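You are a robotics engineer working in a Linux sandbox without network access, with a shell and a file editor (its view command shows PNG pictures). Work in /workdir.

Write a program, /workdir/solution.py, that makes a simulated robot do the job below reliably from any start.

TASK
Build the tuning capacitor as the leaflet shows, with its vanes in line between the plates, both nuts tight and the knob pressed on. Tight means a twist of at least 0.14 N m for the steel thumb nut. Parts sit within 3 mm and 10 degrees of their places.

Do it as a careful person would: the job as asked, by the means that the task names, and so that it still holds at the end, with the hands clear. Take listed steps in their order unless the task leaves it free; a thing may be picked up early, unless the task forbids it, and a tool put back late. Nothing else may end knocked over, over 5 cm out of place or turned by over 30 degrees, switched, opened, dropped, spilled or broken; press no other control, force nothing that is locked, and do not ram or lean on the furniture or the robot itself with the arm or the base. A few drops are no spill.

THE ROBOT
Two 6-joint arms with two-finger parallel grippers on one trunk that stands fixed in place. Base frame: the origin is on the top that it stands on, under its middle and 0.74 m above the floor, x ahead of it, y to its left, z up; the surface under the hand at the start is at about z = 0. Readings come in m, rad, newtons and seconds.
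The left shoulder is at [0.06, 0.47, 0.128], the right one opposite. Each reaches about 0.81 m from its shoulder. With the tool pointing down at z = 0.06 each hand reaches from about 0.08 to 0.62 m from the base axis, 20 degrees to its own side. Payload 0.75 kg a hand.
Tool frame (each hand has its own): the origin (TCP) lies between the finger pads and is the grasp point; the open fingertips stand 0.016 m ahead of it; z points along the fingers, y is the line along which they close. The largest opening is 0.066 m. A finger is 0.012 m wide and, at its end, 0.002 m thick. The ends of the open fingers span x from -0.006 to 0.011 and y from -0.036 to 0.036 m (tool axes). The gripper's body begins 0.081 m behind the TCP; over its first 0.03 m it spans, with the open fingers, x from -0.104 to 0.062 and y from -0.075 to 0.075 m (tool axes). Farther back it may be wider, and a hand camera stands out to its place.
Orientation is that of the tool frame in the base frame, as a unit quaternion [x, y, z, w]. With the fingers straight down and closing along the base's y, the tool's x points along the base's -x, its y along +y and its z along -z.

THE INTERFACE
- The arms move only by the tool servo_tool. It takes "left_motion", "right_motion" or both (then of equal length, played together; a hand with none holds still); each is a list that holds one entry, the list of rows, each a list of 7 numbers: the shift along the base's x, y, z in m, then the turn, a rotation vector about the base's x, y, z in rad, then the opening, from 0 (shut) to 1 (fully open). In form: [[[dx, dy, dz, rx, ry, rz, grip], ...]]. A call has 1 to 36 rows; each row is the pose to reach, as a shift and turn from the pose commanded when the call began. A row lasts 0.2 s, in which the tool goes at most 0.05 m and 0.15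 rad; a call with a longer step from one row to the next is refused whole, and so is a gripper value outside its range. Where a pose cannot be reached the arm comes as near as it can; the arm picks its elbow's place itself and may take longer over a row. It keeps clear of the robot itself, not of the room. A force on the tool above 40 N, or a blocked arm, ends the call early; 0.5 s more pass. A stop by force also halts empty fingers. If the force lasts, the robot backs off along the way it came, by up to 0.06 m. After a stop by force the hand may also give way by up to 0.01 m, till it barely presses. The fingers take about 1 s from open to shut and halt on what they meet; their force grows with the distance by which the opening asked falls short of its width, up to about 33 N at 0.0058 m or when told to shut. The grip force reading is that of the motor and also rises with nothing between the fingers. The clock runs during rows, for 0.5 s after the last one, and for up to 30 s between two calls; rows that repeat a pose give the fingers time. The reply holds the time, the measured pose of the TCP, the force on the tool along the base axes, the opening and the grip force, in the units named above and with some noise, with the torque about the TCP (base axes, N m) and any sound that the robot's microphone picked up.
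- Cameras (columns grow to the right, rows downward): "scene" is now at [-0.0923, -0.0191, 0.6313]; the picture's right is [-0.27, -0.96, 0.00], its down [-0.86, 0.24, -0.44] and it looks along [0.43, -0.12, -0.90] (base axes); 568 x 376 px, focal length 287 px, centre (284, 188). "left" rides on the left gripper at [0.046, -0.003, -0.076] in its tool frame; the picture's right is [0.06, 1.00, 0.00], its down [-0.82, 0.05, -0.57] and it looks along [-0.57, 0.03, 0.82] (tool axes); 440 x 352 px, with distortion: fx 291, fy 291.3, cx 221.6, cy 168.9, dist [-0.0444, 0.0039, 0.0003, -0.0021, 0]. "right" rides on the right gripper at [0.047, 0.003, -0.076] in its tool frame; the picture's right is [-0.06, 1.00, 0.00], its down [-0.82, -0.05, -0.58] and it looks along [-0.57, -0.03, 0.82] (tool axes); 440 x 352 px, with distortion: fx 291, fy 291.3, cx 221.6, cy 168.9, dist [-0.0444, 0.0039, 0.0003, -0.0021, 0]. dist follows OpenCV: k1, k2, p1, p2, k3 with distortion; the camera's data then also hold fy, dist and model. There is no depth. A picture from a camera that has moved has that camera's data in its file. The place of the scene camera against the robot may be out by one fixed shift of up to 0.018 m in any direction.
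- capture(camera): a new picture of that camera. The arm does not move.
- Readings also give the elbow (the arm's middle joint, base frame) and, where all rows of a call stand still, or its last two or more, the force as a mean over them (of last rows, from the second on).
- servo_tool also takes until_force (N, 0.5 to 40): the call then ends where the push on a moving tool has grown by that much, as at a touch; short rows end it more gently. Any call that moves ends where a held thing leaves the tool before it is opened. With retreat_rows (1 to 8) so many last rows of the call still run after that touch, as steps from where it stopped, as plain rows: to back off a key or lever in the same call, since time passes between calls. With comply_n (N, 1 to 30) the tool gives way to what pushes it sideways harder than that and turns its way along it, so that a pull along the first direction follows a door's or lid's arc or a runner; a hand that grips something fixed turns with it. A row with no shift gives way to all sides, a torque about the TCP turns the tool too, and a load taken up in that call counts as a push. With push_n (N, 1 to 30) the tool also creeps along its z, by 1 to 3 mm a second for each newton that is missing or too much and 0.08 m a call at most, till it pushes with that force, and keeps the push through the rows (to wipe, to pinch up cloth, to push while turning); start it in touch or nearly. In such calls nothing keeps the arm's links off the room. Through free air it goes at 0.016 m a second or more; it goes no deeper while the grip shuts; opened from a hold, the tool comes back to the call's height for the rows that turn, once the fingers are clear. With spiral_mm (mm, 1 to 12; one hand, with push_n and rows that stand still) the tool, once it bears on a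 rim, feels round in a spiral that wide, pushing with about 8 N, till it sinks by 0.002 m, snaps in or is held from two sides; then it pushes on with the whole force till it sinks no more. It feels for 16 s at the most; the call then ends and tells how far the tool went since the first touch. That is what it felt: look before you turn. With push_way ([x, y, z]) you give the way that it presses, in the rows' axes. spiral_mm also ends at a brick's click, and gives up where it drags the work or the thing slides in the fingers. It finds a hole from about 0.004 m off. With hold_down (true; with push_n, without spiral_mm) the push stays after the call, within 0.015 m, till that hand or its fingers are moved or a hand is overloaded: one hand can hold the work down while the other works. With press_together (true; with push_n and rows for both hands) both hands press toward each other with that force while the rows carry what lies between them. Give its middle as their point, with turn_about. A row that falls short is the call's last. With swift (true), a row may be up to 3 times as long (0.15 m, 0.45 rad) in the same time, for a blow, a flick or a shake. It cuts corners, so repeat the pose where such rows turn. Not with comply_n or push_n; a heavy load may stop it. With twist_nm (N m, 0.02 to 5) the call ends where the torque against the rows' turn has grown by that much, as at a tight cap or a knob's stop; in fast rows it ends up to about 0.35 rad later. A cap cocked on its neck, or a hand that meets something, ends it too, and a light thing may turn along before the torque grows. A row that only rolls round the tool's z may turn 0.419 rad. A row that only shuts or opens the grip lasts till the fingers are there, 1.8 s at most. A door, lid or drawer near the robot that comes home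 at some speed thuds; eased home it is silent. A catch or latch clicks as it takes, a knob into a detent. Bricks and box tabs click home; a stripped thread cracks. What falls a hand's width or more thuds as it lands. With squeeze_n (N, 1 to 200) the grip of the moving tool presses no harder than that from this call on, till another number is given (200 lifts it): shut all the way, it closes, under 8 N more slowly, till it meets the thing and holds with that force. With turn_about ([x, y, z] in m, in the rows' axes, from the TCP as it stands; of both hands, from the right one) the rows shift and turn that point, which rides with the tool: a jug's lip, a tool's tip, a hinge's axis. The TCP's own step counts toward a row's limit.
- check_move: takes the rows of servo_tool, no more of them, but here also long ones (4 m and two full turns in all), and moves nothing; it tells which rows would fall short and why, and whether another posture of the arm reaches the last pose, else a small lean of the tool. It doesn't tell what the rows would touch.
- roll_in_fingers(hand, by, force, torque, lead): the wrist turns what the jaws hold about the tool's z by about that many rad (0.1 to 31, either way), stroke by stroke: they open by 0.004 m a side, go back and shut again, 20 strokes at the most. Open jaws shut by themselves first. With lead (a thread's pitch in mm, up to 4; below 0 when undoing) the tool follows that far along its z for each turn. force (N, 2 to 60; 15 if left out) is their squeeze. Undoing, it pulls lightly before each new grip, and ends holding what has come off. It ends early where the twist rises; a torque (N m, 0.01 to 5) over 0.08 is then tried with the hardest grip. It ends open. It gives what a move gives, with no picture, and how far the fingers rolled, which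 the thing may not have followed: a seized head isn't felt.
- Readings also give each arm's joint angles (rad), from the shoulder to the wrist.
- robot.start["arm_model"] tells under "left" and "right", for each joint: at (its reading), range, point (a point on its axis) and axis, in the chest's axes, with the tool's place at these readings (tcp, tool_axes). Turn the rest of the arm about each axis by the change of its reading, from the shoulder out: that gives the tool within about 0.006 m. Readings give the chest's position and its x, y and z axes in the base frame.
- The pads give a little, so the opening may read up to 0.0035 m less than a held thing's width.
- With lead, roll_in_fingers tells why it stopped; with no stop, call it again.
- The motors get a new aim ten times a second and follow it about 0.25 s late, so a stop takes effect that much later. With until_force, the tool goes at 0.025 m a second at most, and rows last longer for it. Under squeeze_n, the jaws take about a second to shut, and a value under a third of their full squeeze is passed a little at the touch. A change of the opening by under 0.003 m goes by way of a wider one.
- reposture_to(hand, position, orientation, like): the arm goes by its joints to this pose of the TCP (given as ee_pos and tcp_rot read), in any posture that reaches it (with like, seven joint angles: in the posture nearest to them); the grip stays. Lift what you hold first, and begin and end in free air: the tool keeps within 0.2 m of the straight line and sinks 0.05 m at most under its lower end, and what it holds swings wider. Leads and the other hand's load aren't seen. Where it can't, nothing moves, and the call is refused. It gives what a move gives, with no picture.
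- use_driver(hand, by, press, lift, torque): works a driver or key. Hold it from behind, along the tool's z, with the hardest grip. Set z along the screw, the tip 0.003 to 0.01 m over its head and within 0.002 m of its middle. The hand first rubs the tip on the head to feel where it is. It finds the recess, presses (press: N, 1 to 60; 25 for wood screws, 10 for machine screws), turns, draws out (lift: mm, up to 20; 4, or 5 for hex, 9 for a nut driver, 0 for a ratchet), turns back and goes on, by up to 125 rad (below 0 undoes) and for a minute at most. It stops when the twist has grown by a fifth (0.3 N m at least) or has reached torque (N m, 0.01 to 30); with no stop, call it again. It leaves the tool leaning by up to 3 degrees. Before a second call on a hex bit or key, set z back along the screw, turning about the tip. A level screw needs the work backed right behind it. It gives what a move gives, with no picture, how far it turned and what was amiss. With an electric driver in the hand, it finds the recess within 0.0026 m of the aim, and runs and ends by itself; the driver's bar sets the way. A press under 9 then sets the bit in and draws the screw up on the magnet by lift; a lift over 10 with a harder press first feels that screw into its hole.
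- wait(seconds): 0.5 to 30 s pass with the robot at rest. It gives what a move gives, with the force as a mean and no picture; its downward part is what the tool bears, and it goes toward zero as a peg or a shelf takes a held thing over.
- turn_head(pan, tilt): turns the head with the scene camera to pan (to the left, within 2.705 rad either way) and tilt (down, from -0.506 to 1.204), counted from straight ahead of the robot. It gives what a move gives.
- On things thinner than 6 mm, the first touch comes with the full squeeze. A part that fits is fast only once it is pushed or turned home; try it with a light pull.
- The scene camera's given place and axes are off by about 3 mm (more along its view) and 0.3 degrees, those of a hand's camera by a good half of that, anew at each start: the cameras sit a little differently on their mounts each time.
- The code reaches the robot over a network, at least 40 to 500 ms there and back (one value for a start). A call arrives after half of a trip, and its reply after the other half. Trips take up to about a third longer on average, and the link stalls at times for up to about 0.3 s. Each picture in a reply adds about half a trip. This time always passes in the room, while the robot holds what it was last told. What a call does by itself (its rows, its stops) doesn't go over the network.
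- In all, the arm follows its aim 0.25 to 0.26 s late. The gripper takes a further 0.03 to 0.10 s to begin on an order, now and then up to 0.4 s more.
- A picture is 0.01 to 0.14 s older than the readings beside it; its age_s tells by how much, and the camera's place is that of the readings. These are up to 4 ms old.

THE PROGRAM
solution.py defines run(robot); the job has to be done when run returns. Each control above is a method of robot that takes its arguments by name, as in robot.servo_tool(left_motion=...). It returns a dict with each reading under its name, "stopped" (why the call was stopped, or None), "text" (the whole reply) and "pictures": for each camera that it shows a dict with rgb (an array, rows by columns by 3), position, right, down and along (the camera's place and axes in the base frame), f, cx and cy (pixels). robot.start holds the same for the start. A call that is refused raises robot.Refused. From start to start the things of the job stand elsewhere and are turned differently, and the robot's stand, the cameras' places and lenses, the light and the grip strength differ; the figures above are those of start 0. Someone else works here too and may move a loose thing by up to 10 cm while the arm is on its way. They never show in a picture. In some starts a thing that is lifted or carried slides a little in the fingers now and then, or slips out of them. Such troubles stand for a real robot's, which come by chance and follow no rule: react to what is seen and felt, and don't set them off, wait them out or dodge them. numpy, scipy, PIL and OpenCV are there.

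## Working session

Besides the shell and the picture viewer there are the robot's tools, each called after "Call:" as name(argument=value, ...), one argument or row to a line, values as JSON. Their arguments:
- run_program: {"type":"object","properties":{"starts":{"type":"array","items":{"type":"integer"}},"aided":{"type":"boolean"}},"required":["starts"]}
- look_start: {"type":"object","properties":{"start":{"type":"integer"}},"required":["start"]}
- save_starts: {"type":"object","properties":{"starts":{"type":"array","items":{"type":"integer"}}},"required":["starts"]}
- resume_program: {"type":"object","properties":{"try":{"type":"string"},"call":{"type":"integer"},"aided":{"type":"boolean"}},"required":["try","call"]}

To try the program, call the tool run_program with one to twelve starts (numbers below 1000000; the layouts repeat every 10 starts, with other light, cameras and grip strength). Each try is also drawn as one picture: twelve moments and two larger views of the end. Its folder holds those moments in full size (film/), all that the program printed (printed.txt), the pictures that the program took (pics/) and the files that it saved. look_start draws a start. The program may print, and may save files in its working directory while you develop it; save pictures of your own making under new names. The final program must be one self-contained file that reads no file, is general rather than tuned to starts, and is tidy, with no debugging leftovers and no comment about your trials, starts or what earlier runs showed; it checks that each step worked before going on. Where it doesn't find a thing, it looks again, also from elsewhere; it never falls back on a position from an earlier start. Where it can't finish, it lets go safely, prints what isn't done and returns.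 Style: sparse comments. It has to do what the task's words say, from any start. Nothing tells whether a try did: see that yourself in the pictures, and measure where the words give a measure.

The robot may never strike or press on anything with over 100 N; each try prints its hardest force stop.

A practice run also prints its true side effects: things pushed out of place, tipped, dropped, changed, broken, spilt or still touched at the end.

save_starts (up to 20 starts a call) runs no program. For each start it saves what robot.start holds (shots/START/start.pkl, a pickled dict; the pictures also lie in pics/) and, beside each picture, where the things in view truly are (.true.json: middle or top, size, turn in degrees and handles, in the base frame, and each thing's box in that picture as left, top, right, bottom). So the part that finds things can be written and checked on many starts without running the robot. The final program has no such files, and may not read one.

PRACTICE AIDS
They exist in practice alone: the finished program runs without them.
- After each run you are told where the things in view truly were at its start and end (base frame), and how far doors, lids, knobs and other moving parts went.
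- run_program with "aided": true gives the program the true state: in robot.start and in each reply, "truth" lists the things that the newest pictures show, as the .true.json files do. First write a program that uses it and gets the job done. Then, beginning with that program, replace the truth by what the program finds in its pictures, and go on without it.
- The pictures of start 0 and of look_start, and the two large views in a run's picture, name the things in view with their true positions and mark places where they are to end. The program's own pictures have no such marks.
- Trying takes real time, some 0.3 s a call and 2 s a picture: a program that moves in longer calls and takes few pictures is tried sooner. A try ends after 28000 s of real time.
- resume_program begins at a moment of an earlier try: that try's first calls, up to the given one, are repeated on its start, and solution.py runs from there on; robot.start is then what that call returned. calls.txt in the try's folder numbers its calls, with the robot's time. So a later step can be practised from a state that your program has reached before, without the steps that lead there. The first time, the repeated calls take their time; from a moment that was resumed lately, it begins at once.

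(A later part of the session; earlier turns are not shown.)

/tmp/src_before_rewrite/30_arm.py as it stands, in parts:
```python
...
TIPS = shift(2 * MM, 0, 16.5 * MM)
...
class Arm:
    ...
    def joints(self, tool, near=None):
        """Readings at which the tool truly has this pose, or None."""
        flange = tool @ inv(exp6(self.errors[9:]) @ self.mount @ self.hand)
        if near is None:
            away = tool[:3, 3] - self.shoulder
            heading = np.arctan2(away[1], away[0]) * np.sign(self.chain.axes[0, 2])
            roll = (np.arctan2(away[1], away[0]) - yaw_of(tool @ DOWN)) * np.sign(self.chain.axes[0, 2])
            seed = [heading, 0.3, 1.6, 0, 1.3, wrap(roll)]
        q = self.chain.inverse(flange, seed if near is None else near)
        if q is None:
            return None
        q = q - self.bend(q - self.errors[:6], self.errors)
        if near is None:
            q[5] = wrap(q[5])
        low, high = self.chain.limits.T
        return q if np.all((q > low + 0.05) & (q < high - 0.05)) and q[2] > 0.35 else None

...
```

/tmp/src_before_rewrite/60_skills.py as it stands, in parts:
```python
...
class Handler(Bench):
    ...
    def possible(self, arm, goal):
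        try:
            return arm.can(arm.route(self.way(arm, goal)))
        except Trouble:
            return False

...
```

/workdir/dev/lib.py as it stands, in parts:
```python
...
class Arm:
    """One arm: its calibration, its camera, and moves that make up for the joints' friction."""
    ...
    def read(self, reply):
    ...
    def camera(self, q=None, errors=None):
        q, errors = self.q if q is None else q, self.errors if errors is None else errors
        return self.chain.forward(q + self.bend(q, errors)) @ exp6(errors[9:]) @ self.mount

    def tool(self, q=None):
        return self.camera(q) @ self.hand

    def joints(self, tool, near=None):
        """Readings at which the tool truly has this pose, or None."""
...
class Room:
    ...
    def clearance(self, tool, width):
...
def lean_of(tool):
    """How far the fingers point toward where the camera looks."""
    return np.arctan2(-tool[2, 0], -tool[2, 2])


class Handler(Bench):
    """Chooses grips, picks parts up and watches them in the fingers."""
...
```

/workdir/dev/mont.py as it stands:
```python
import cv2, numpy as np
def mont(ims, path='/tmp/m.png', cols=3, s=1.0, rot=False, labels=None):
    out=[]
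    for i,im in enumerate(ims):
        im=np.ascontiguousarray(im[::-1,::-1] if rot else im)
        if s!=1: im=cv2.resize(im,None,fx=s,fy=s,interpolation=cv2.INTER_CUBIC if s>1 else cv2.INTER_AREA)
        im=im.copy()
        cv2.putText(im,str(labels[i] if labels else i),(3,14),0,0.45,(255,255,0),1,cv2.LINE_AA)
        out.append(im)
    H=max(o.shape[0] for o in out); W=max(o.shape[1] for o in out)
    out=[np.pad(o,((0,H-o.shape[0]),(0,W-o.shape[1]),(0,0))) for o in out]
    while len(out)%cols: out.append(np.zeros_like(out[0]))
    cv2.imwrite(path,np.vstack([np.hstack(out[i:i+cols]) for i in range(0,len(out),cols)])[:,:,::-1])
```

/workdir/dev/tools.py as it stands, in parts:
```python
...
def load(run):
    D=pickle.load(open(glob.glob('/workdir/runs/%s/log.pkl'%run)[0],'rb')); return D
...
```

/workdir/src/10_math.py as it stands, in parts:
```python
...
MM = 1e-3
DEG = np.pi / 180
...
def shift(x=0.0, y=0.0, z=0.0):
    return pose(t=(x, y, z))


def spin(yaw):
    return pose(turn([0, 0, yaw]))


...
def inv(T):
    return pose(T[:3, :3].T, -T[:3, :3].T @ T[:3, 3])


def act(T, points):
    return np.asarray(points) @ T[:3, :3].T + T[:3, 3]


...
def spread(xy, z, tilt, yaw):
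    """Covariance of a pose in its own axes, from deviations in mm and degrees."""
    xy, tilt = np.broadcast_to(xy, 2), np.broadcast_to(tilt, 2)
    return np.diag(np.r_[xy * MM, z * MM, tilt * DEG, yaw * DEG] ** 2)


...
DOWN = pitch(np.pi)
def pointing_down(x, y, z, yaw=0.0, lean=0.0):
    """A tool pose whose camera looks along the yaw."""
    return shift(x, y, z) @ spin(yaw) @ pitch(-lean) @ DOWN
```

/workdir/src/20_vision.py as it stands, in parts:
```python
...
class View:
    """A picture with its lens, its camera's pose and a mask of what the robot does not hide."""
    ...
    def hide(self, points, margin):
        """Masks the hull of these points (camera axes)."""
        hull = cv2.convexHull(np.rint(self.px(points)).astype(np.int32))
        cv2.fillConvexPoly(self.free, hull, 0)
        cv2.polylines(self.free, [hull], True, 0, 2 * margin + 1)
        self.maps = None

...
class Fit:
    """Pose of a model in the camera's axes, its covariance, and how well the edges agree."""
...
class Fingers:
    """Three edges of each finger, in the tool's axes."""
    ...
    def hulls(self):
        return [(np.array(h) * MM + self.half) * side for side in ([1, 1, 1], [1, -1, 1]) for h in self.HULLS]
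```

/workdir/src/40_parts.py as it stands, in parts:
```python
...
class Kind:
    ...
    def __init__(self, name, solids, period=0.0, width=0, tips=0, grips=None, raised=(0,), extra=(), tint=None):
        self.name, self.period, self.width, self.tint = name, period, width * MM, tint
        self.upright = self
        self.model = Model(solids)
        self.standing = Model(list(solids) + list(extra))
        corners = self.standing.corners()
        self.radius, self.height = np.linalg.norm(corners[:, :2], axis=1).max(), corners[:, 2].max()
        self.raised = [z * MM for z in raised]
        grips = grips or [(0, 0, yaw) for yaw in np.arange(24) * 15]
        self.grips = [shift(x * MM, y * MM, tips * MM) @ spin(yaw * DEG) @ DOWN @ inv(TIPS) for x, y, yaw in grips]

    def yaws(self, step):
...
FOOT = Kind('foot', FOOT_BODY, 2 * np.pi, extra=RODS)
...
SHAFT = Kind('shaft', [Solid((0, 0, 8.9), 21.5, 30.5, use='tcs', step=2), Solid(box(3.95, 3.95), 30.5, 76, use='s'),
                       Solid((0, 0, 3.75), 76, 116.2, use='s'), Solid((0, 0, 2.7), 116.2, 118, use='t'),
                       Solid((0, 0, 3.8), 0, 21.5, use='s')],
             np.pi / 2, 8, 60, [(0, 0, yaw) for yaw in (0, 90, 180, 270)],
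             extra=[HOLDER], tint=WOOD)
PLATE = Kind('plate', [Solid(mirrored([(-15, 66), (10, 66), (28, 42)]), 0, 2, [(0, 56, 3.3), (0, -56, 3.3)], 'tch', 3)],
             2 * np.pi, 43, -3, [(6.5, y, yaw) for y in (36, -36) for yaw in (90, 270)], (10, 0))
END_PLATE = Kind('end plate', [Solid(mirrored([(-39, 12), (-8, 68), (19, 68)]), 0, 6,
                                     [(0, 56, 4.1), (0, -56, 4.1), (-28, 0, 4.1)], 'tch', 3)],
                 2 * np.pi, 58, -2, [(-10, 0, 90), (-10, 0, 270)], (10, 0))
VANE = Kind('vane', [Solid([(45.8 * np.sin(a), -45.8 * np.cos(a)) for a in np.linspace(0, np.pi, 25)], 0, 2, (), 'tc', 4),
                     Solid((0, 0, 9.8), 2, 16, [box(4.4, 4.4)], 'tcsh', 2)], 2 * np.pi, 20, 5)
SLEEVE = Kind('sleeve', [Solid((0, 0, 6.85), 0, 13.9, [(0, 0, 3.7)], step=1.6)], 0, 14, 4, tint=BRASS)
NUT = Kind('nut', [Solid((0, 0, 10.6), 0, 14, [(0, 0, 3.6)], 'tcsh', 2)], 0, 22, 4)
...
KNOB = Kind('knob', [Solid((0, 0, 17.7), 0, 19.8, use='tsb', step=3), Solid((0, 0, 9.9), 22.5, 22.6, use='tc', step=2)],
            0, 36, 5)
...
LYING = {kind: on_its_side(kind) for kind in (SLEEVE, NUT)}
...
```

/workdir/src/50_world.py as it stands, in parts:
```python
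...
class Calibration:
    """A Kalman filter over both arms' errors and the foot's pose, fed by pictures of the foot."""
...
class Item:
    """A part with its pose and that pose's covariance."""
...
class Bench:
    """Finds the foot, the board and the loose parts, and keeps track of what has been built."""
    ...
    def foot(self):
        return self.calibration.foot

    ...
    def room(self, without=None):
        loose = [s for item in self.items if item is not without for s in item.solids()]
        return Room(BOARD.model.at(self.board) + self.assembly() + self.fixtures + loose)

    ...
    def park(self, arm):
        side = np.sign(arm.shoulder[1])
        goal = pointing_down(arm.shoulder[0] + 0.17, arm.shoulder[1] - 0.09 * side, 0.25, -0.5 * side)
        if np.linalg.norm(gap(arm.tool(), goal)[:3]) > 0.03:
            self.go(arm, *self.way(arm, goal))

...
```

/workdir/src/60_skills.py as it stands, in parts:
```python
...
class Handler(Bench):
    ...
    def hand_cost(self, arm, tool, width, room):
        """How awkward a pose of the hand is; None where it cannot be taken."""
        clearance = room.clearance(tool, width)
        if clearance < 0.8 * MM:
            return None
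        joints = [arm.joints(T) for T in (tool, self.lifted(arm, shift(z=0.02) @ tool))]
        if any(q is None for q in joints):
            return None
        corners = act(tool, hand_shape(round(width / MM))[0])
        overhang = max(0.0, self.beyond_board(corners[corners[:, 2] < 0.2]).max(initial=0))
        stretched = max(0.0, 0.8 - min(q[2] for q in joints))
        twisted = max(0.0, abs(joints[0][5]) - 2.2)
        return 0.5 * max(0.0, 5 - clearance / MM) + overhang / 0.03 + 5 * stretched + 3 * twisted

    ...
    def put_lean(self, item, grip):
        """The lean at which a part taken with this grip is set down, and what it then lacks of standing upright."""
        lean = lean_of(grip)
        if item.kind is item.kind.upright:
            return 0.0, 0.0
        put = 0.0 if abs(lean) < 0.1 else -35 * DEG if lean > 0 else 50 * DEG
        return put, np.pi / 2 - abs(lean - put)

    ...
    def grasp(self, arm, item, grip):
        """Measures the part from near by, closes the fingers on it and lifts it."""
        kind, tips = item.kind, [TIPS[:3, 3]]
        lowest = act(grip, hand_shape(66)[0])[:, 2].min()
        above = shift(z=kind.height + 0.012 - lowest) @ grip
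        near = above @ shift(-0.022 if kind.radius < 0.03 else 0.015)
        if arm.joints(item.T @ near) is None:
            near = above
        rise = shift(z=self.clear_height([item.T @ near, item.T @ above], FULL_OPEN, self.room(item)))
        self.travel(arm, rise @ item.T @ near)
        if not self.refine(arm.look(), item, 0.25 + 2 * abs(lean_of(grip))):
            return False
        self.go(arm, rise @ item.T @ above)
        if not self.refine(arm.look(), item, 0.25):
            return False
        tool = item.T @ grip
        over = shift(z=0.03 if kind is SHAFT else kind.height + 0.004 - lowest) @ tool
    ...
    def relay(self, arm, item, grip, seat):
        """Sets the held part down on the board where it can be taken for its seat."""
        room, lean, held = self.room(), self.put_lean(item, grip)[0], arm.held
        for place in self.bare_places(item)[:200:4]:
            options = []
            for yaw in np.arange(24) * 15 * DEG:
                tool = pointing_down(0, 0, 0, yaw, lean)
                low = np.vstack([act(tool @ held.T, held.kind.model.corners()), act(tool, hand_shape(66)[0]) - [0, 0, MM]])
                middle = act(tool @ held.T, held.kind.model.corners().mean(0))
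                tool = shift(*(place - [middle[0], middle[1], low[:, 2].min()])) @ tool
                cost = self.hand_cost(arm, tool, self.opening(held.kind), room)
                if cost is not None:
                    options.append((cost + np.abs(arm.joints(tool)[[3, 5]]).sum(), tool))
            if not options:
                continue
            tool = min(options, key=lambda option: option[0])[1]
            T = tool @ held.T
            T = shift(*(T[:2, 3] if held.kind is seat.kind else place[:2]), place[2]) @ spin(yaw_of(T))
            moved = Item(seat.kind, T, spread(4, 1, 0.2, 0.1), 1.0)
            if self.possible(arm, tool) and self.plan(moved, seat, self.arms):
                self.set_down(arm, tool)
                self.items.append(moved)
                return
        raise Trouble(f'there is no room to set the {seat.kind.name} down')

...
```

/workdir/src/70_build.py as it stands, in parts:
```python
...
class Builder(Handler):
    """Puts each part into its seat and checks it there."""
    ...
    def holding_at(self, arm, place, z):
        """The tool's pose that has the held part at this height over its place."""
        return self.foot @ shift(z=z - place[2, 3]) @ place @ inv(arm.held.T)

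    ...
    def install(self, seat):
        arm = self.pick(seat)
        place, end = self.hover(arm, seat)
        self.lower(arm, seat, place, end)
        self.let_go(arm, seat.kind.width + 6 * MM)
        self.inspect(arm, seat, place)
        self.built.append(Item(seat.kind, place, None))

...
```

```bash
cd /workdir && cat > dev/dry.py <<'EOF'
# planning-only dry run: ideal arms, vision answers from truth
exec(open('/workdir/dev/tools.py').read())
import json,time
N=int(sys.argv[1]); st=pickle.load(open('shots/%d/start.pkl'%N,'rb'))
things=json.load(open('shots/%d/pics/000_scene.true.json'%N))['things']
class R:
    start=st
    class Refused(Exception): pass
    def capture(s,camera): return st
    def turn_head(s,**k): pass
TIME=[0]
def follow(self,path,grip=None,rest=0,contact=False,**o):
    if grip is not None: self.width=grip
    if len(path): self.q=self.aim=path[-1]
    TIME[0]+=0.2*(len(path)+rest+1)+0.9
    return True
Arm.follow=follow; Arm.can=lambda s,p:True
def jaws(self,w,**o):
    self.width=w if w else CUR[0].width-1.5e-3; TIME[0]+=2
Arm.jaws=jaws
def look(self):
    v=View(st['pictures'][self.side]); v.arm,v.width,v.q=self,self.width,self.q; v.T=self.camera(); v.img[:]=100; TIME[0]+=.6
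    for hull in Fingers(self.width).hulls(): v.hide(act(self.hand,hull),3)
    return v
Arm.look=look
_s,_f=search,fit
h=Builder(R()); CUR=[None]
h.calibration=Calibration(h.arms,shift(.191,-.064,.009)); h.board=shift(.219,-.064)
v=View(st['pictures']['scene']); v.T=h.foot@inv(search(v,FOOT.standing,inv(v.T)@h.foot,spread(12,10,.15,.7),14).T); h.plan_view=v
search=lambda view,model,prior,cov,*a,**k: Fit(prior,cov,.9,60,0)
fit=search
Calibration.update=lambda *a,**k:True
K={'square shaft':SHAFT,'fixed plate':PLATE,'brass sleeve':SLEEVE,'copper vane':VANE}
C=spread(1,1,1,1); L=[]
for t in things:
    k=K.get(t['name'])
    if not k: continue
    x,y,z=t['centre']; z0=t['foot_top_z'][0]; yaw=t['yaw']*DEG+np.pi/2
    if k is SLEEVE and t['tilt']>45: k=LYING[SLEEVE]; z0=.009*(z>.012)
    off={PLATE:-.0065,VANE:-.018}.get(k,0)
    L.append(Item(k,shift(x,y,z0)@spin(yaw)@shift(off),C,1))
while sum(i.kind.upright is SLEEVE for i in L)<8: L.append(Item(SLEEVE,shift(.3,.02-.03*(len(L)%3),.009),C,1))
L+=[Item(END_PLATE,shift(.332,-.064,.019),C,1),Item(NUT,shift(.095,.006,.009),C,1),Item(NUT,shift(.095,-.054,.009),C,1),Item(KNOB,shift(.095,-.119,.009),C,1)]
h.items=L
_ap=Handler.approach
def ap(self,arm,item,grip):
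    Bench.sighted=lambda s,v,k,c,r:[item]
    return _ap(self,arm,item,grip)
Handler.approach=ap
_g=Handler.grasp
def g(self,arm,item,grip):
    T=item.T@grip; print('   grasp',arm.side,item.kind.name,item.T[:3,3]*1e3,'lean',round(lean_of(T)/DEG),'q',arm.joints(T)); return _g(self,arm,item,grip)
Handler.grasp=g
_sd=Handler.set_down
def sd(self,arm,tool): print('   set down',tool[:3,3]*1e3,arm.joints(tool)); _sd(self,arm,tool)
Handler.set_down=sd
_h=Builder.hover
def hv(self,arm,seat):
    r=_h(self,arm,seat); T=self.holding_at(arm,*r); print('   put end %.1f'%(r[1]*1e3),'q',arm.joints(T),'clear %.1f'%(1e3*self.room().clearance(T,seat.kind.width+.006))); return r
Builder.hover=hv
Builder.screw=Builder.press=lambda *a:None
for a in h.arms: h.park(a)
while h.todo:
    seat=h.todo[0]; CUR[0]=seat.kind; t=time.time(); t0=TIME[0]
    h.install(seat); print(seat.kind.name,'cpu %.1f sim %d'%(time.time()-t,TIME[0]-t0))
    if h.todo[0] is seat: h.todo.pop(0)
EOF
time python3 dev/dry.py 1 2>&1 | cut -c1-150
```

```text
   grasp right shaft [ 329. -192.    9.] lean 0 q [ 0.81  0.19  1.81 -0.    1.14 -0.77]
   put end 8.0 q [1.29 0.28 1.65 0.   1.21 1.29] clear 19.2
shaft cpu 1.3 sim 44
   grasp left plate [ 92.5 144.   19. ] lean 0 q [ 1.44  0.02  2.25 -0.    0.87 -0.13]
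   put end 33.0 q [ 1.28  0.66  1.16 -0.    1.33 -0.29] clear 0.9
plate cpu 0.9 sim 59
   grasp right vane [  91. -302.    9.] lean 0 q [ 1.38 -0.37  2.67  0.    0.85  1.38]
   put end 38.0 q [1.29 0.32 1.69 0.   1.14 1.29] clear 6.0
vane cpu 2.4 sim 56
   grasp right sleeve [ 360. -163.    9.] lean 0 q [ 0.8   0.39  1.71 -0.    1.04 -1.97]
   put end 31.5 q [1.27 0.52 1.38 0.   1.24 0.48] clear 5.5
sleeve cpu 4.6 sim 54
   grasp right sleeve [ 103. -233.    9.] lean 0 q [ 1.39 -0.12  2.44  0.    0.82  0.88]
   put end 31.5 q [1.18 0.2  1.9  0.   1.05 1.97] clear 5.5
sleeve cpu 3.5 sim 47
   grasp left plate [172.5 144.   19. ] lean 0 q [ 1.18  0.08  2.18 -0.    0.89 -0.39]
   put end 49.0 q [ 1.28  0.65  1.13 -0.    1.37 -0.29] clear 1.0
plate cpu 1.7 sim 56
   grasp right vane [ 179. -302.    9.] lean 0 q [ 0.96 -0.24  2.55 -0.    0.83 -0.09]
   put end 54.0 q [1.3  0.3  1.66 0.   1.19 0.25] clear 6.5
vane cpu 2.0 sim 51
   grasp right sleeve [  70. -190.    9.] lean 0 q [ 1.53 -0.01  2.31  0.    0.85  0.99]
   put end 47.5 q [1.27 0.5  1.35 0.   1.28 0.48] clear 5.5
sleeve cpu 2.5 sim 44
   grasp right sleeve [ 305. -232.    9.] lean 0 q [ 0.78  0.16  2.08 -0.    0.9  -1.46]
   put end 47.5 q [1.18 0.17 1.87 0.   1.1  1.97] clear 5.5
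sleeve cpu 2.5 sim 50
   grasp left plate [252.5 144.   19. ] lean 0 q [ 0.97  0.18  2.03 -0.    0.93 -0.6 ]
   put end 61.5 q [ 1.28  0.64  1.1  -0.    1.4  -0.29] clear 1.6
plate cpu 0.8 sim 53
   grasp right vane [ 267. -302.    9.] lean 0 q [ 0.68 -0.05  2.35  0.    0.84  0.68]
   put end 70.0 q [1.29 0.28 1.63 0.   1.23 1.29] clear 6.5
vane cpu 1.5 sim 51
   grasp right sleeve [ 121. -196.    9.] lean 0 q [ 1.34 -0.01  2.31  0.    0.84  1.43]
   put end 63.5 q [1.27 0.49 1.32 0.   1.33 0.48] clear 5.5
sleeve cpu 2.4 sim 44
   grasp right sleeve [ 244. -384.    0.] lean 0 q [ 0.44 -0.22  2.58 -0.    0.78 -0.81]
   put end 63.5 q [1.18 0.15 1.85 0.   1.15 1.97] clear 5.5
sleeve cpu 2.5 sim 48
   grasp left plate [332.5 144.   19. ] lean 0 q [ 0.81  0.32  1.82 -0.    1.   -0.76]
   put end 77.5 q [ 1.28  0.63  1.07 -0.    1.45 -0.29] clear 4.0
plate cpu 1.1 sim 50
   grasp right sleeve [  39. -293.    0.] lean 0 q [ 1.68 -0.33  2.65  0.    0.81  1.59]
   put end 79.5 q [1.27 0.47 1.29 0.   1.39 1.27] clear 7.2
sleeve cpu 2.1 sim 49
   grasp right lying sleeve [ 394. -326.    0.] lean -35 q [ 0.55  0.03  2.47 -1.28  0.25 -1.51]
   set down [ 253.8  -219.2    27.48] [ 1.03 -0.05  2.77  0.42 -0.48 -0.22]
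   grasp right sleeve [ 264. -209.    9.] lean 0 q [0.91 0.13 2.11 0.   0.89 0.12]
   put end 79.5 q [1.18 0.13 1.81 0.   1.2  1.18] clear 5.5
sleeve cpu 4.5 sim 90
   grasp right end plate [332. -64.  19.] lean 0 q [ 1.    0.56  1.42 -0.    1.17 -0.57]
   put end 93.5 q [ 1.26  0.28  1.57 -0.    1.29 -0.31] clear 7.0
end plate cpu 0.5 sim 45
   grasp right nut [95.  6.  9.] lean 0 q [1.5  0.54 1.47 0.   1.14 0.97]
   put end 99.5 q [1.27 0.46 1.25 0.   1.43 1.27] clear 5.5
nut cpu 2.0 sim 40
   grasp right nut [ 95. -54.   9.] lean 0 q [1.49 0.36 1.76 0.   1.02 2.27]
   put end 99.5 q [1.19 0.11 1.77 0.   1.26 1.18] clear 5.5
nut cpu 2.8 sim 40
   grasp right knob [  95. -119.    9.] lean 0 q [1.47 0.19 2.03 0.   0.92 0.42]
   put end 109.5 q [1.29 0.24 1.55 0.   1.35 1.29] clear 16.3
knob cpu 1.9 sim 40
real	0m44.346s
user	0m44.419s
sys	0m0.108s
```

```bash
cd /workdir && python3 - <<'EOF'
def sub(path, old, new, count=1):
    s = open(path).read()
    assert s.count(old) >= 1, (path, old)
    open(path, 'w').write(s.replace(old, new, count))
sub('src/40_parts.py', '''        grips = grips or [(0, 0, yaw) for yaw in np.arange(24) * 15]
        self.grips = [shift(x * MM, y * MM, tips * MM) @ spin(yaw * DEG) @ DOWN @ inv(TIPS) for x, y, yaw in grips]
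''', '''        grips = grips or [(0, 0, yaw, 0) for yaw in np.arange(24) * 15]
        self.grips = [pointing_down(x * MM, y * MM, tips * MM, yaw * DEG, lean * DEG) @ inv(TIPS)
                      for x, y, yaw, lean in grips]
''')
sub('src/40_parts.py', "[(0, 0, yaw) for yaw in (0, 90, 180, 270)]", "[(0, 0, yaw, 0) for yaw in (0, 90, 180, 270)]")
sub('src/40_parts.py', "[(6.5, y, yaw) for y in (36, -36) for yaw in (90, 270)]", "[(6.5, 36, -90, 5), (6.5, -36, 90, 5), (6.5, 36, 90, 0), (6.5, -36, -90, 0)]")
sub('src/40_parts.py', "[(-10, 0, 90), (-10, 0, 270)]", "[(-10, 0, 90, 0), (-10, 0, -90, 0)]")
sub('src/60_skills.py', "            return 0.0, 0.0\n", "            return lean, 0.0\n")
sub('src/30_arm.py', "and q[2] > 0.35 else None", "and q[2] > 0.35 and q[4] > 0.25 else None")
sub('src/60_skills.py', "stretched = max(0.0, 0.8 - min(q[2] for q in joints))", "stretched = sum(max(0.0, 0.8 - min(q[k] for q in joints)) for k in (2, 4))")
sub('src/60_skills.py', "cost + np.abs(arm.joints(tool)[[3, 5]]).sum(), tool", "cost + 0.3 * np.abs(arm.joints(tool) - arm.q).sum(), tool")
EOF
sed -i 's/^while h.todo:/if len(sys.argv)>2: h.todo=eval(sys.argv[2])\nwhile h.todo:/' dev/dry.py
(python3 dev/dry.py 1 2>&1 | cut -c1-150 | grep -A2 -E "plate|lying|set down|Error|Trouble" | grep -v "^--" | head -50) & (for n in 4 5 6 7; do python3 dev/dry.py $n "[seats()[4]]*8" 2>&1 | cut -c1-150 | grep -E "lying|set down|Error|Trouble"; done > /tmp/o2); wait; cat /tmp/o2
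```

```text
   grasp left plate [ 92.5 144.   19. ] lean 5 q [ 1.43 -0.03  2.32  0.02  0.77 -0.16]
   put end 29.5 q [ 1.27  0.6   1.28  0.03  1.18 -0.31] clear 2.9
plate cpu 0.6 sim 59
   grasp right vane [  91. -302.    9.] lean 0 q [ 1.38 -0.37  2.67  0.    0.85  1.38]
   put end 38.0 q [1.29 0.32 1.69 0.   1.14 1.29] clear 6.0
   grasp left plate [172.5 144.   19. ] lean 5 q [ 1.16  0.03  2.24  0.05  0.79 -0.44]
   put end 49.0 q [ 1.27  0.58  1.25  0.03  1.23 -0.31] clear 6.7
plate cpu 0.7 sim 55
   grasp right vane [ 179. -302.    9.] lean 0 q [ 0.96 -0.24  2.55 -0.    0.83 -0.09]
   put end 54.0 q [1.3  0.3  1.66 0.   1.19 0.25] clear 6.5
   grasp left plate [252.5 144.   19. ] lean 5 q [ 0.94  0.14  2.09  0.07  0.84 -0.67]
   put end 65.0 q [ 1.27  0.56  1.22  0.03  1.28 -0.31] clear 6.7
plate cpu 1.6 sim 52
   grasp right vane [ 267. -302.    9.] lean 0 q [ 0.68 -0.05  2.35  0.    0.84  0.68]
   put end 70.0 q [1.29 0.28 1.63 0.   1.23 1.29] clear 6.5
   grasp left plate [332.5 144.   19. ] lean 5 q [ 0.78  0.29  1.88  0.08  0.92 -0.84]
   put end 81.0 q [ 1.27  0.55  1.19  0.03  1.32 -0.31] clear 6.7
plate cpu 1.1 sim 50
   grasp right sleeve [  39. -293.    0.] lean 0 q [ 1.68 -0.33  2.65  0.    0.81  1.59]
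   put end 79.5 q [1.27 0.47 1.29 0.   1.39 1.27] clear 7.2
   grasp right lying sleeve [ 394. -326.    0.] lean -35 q [ 0.55  0.03  2.47 -1.28  0.25 -1.51]
   set down [ 271.21 -221.49   27.48] [ 0.38  0.27  2.26  1.03  1.09 -2.44]
   grasp right sleeve [ 264. -209.    9.] lean 0 q [0.91 0.13 2.11 0.   0.89 0.12]
   put end 79.5 q [1.18 0.13 1.81 0.   1.2  1.18] clear 5.5
   grasp right end plate [332. -64.  19.] lean 0 q [ 1.    0.56  1.42 -0.    1.17 -0.57]
   put end 93.5 q [ 1.26  0.28  1.57 -0.    1.29 -0.31] clear 7.0
end plate cpu 0.6 sim 45
   grasp right nut [95.  6.  9.] lean 0 q [1.5  0.54 1.47 0.   1.14 0.97]
   put end 99.5 q [1.27 0.46 1.25 0.   1.43 1.27] clear 5.5
Trouble: the right arm cannot reach [0.3  0.04 0.17]
Trouble: the right arm cannot reach [0.3  0.04 0.17]
   grasp right lying sleeve [ 400. -238.    0.] lean -35 q [0.45 0.72 1.29 0.29 1.67 0.47]
   set down [ 290.27 -162.93   27.48] [ 0.7   0.14  2.49  2.05  0.52 -2.53]
   set down [129.   44.   29.5] [ 1.41  0.4   1.69  0.    1.04 -0.16]
   grasp right lying sleeve [396. -36.   0.] lean -35 q [ 1.09  0.57  1.58 -0.74  0.73 -1.74]
   set down [ 281.51 -216.79   27.48] [ 1.31  0.34  2.14 -0.93  1.18  2.44]
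```

```bash
cd /workdir && python3 - <<'EOF'
def sub(path, old, new, count=1):
    s = open(path).read()
    assert s.count(old) >= 1, (path, old)
    open(path, 'w').write(s.replace(old, new, count))
sub('src/30_arm.py', "q[4] > 0.25", "q[4] > 0.45")
sub('src/60_skills.py', "        stretched = sum(", "        overhang *= 1 + 4 * abs(lean_of(tool))\n        stretched = sum(")
sub('src/60_skills.py', '''        near = above @ shift(-0.022 if kind.radius < 0.03 else 0.015)
        if arm.joints(item.T @ near) is None:
            near = above
''', '''        near = above @ shift(-0.022 if kind.radius < 0.03 else 0.015)
        if not self.possible(arm, item.T @ near):
            near = above
''')
sub('dev/dry.py', "shift(.3,.02-.03*(len(L)%3),.009)", "shift(.14+.03*(len(L)%4),.046,.009)")
EOF
(for n in 1 4; do python3 dev/dry.py $n "[seats()[4]]*8" 2>&1 | cut -c1-150 | grep -E "lying|set down|Error|Trouble"; done) & (for n in 5 6 7; do python3 dev/dry.py $n "[seats()[4]]*8" 2>&1 | cut -c1-150 | grep -E "lying|set down|Error|Trouble"; done > /tmp/o2); wait; cat /tmp/o2;  python3 dev/build.py dev/hooks.py dev/exp6.py
```

```text
   grasp right lying sleeve [ 394. -326.    0.] lean 0 q [0.41 0.23 1.99 0.   0.92 0.28]
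   set down [ 265.   -207.27   34.72] [ 0.91  0.12  2.11 -0.    0.91 -0.14]
   grasp right lying sleeve [  49. -219.    0.] lean -35 q [1.14 0.09 2.38 0.65 1.05 0.72]
   set down [ 249.58 -209.     27.48] [ 1.43  0.17  2.43 -1.27  0.92  2.45]
   grasp right lying sleeve [ 400. -238.    0.] lean 0 q [ 0.6   0.35  1.8  -0.    0.99 -2.47]
   set down [ 292.   -149.     34.72] [ 0.95  0.29  1.85 -0.    0.99 -2.2 ]
   set down [129.   44.   29.5] [ 1.41  0.4   1.69  0.    1.04 -0.16]
   grasp right lying sleeve [396. -36.   0.] lean -35 q [ 1.09  0.57  1.58 -0.74  0.73 -1.74]
   set down [ 281.51 -216.79   27.48] [ 1.31  0.34  2.14 -0.93  1.18  2.44]
```

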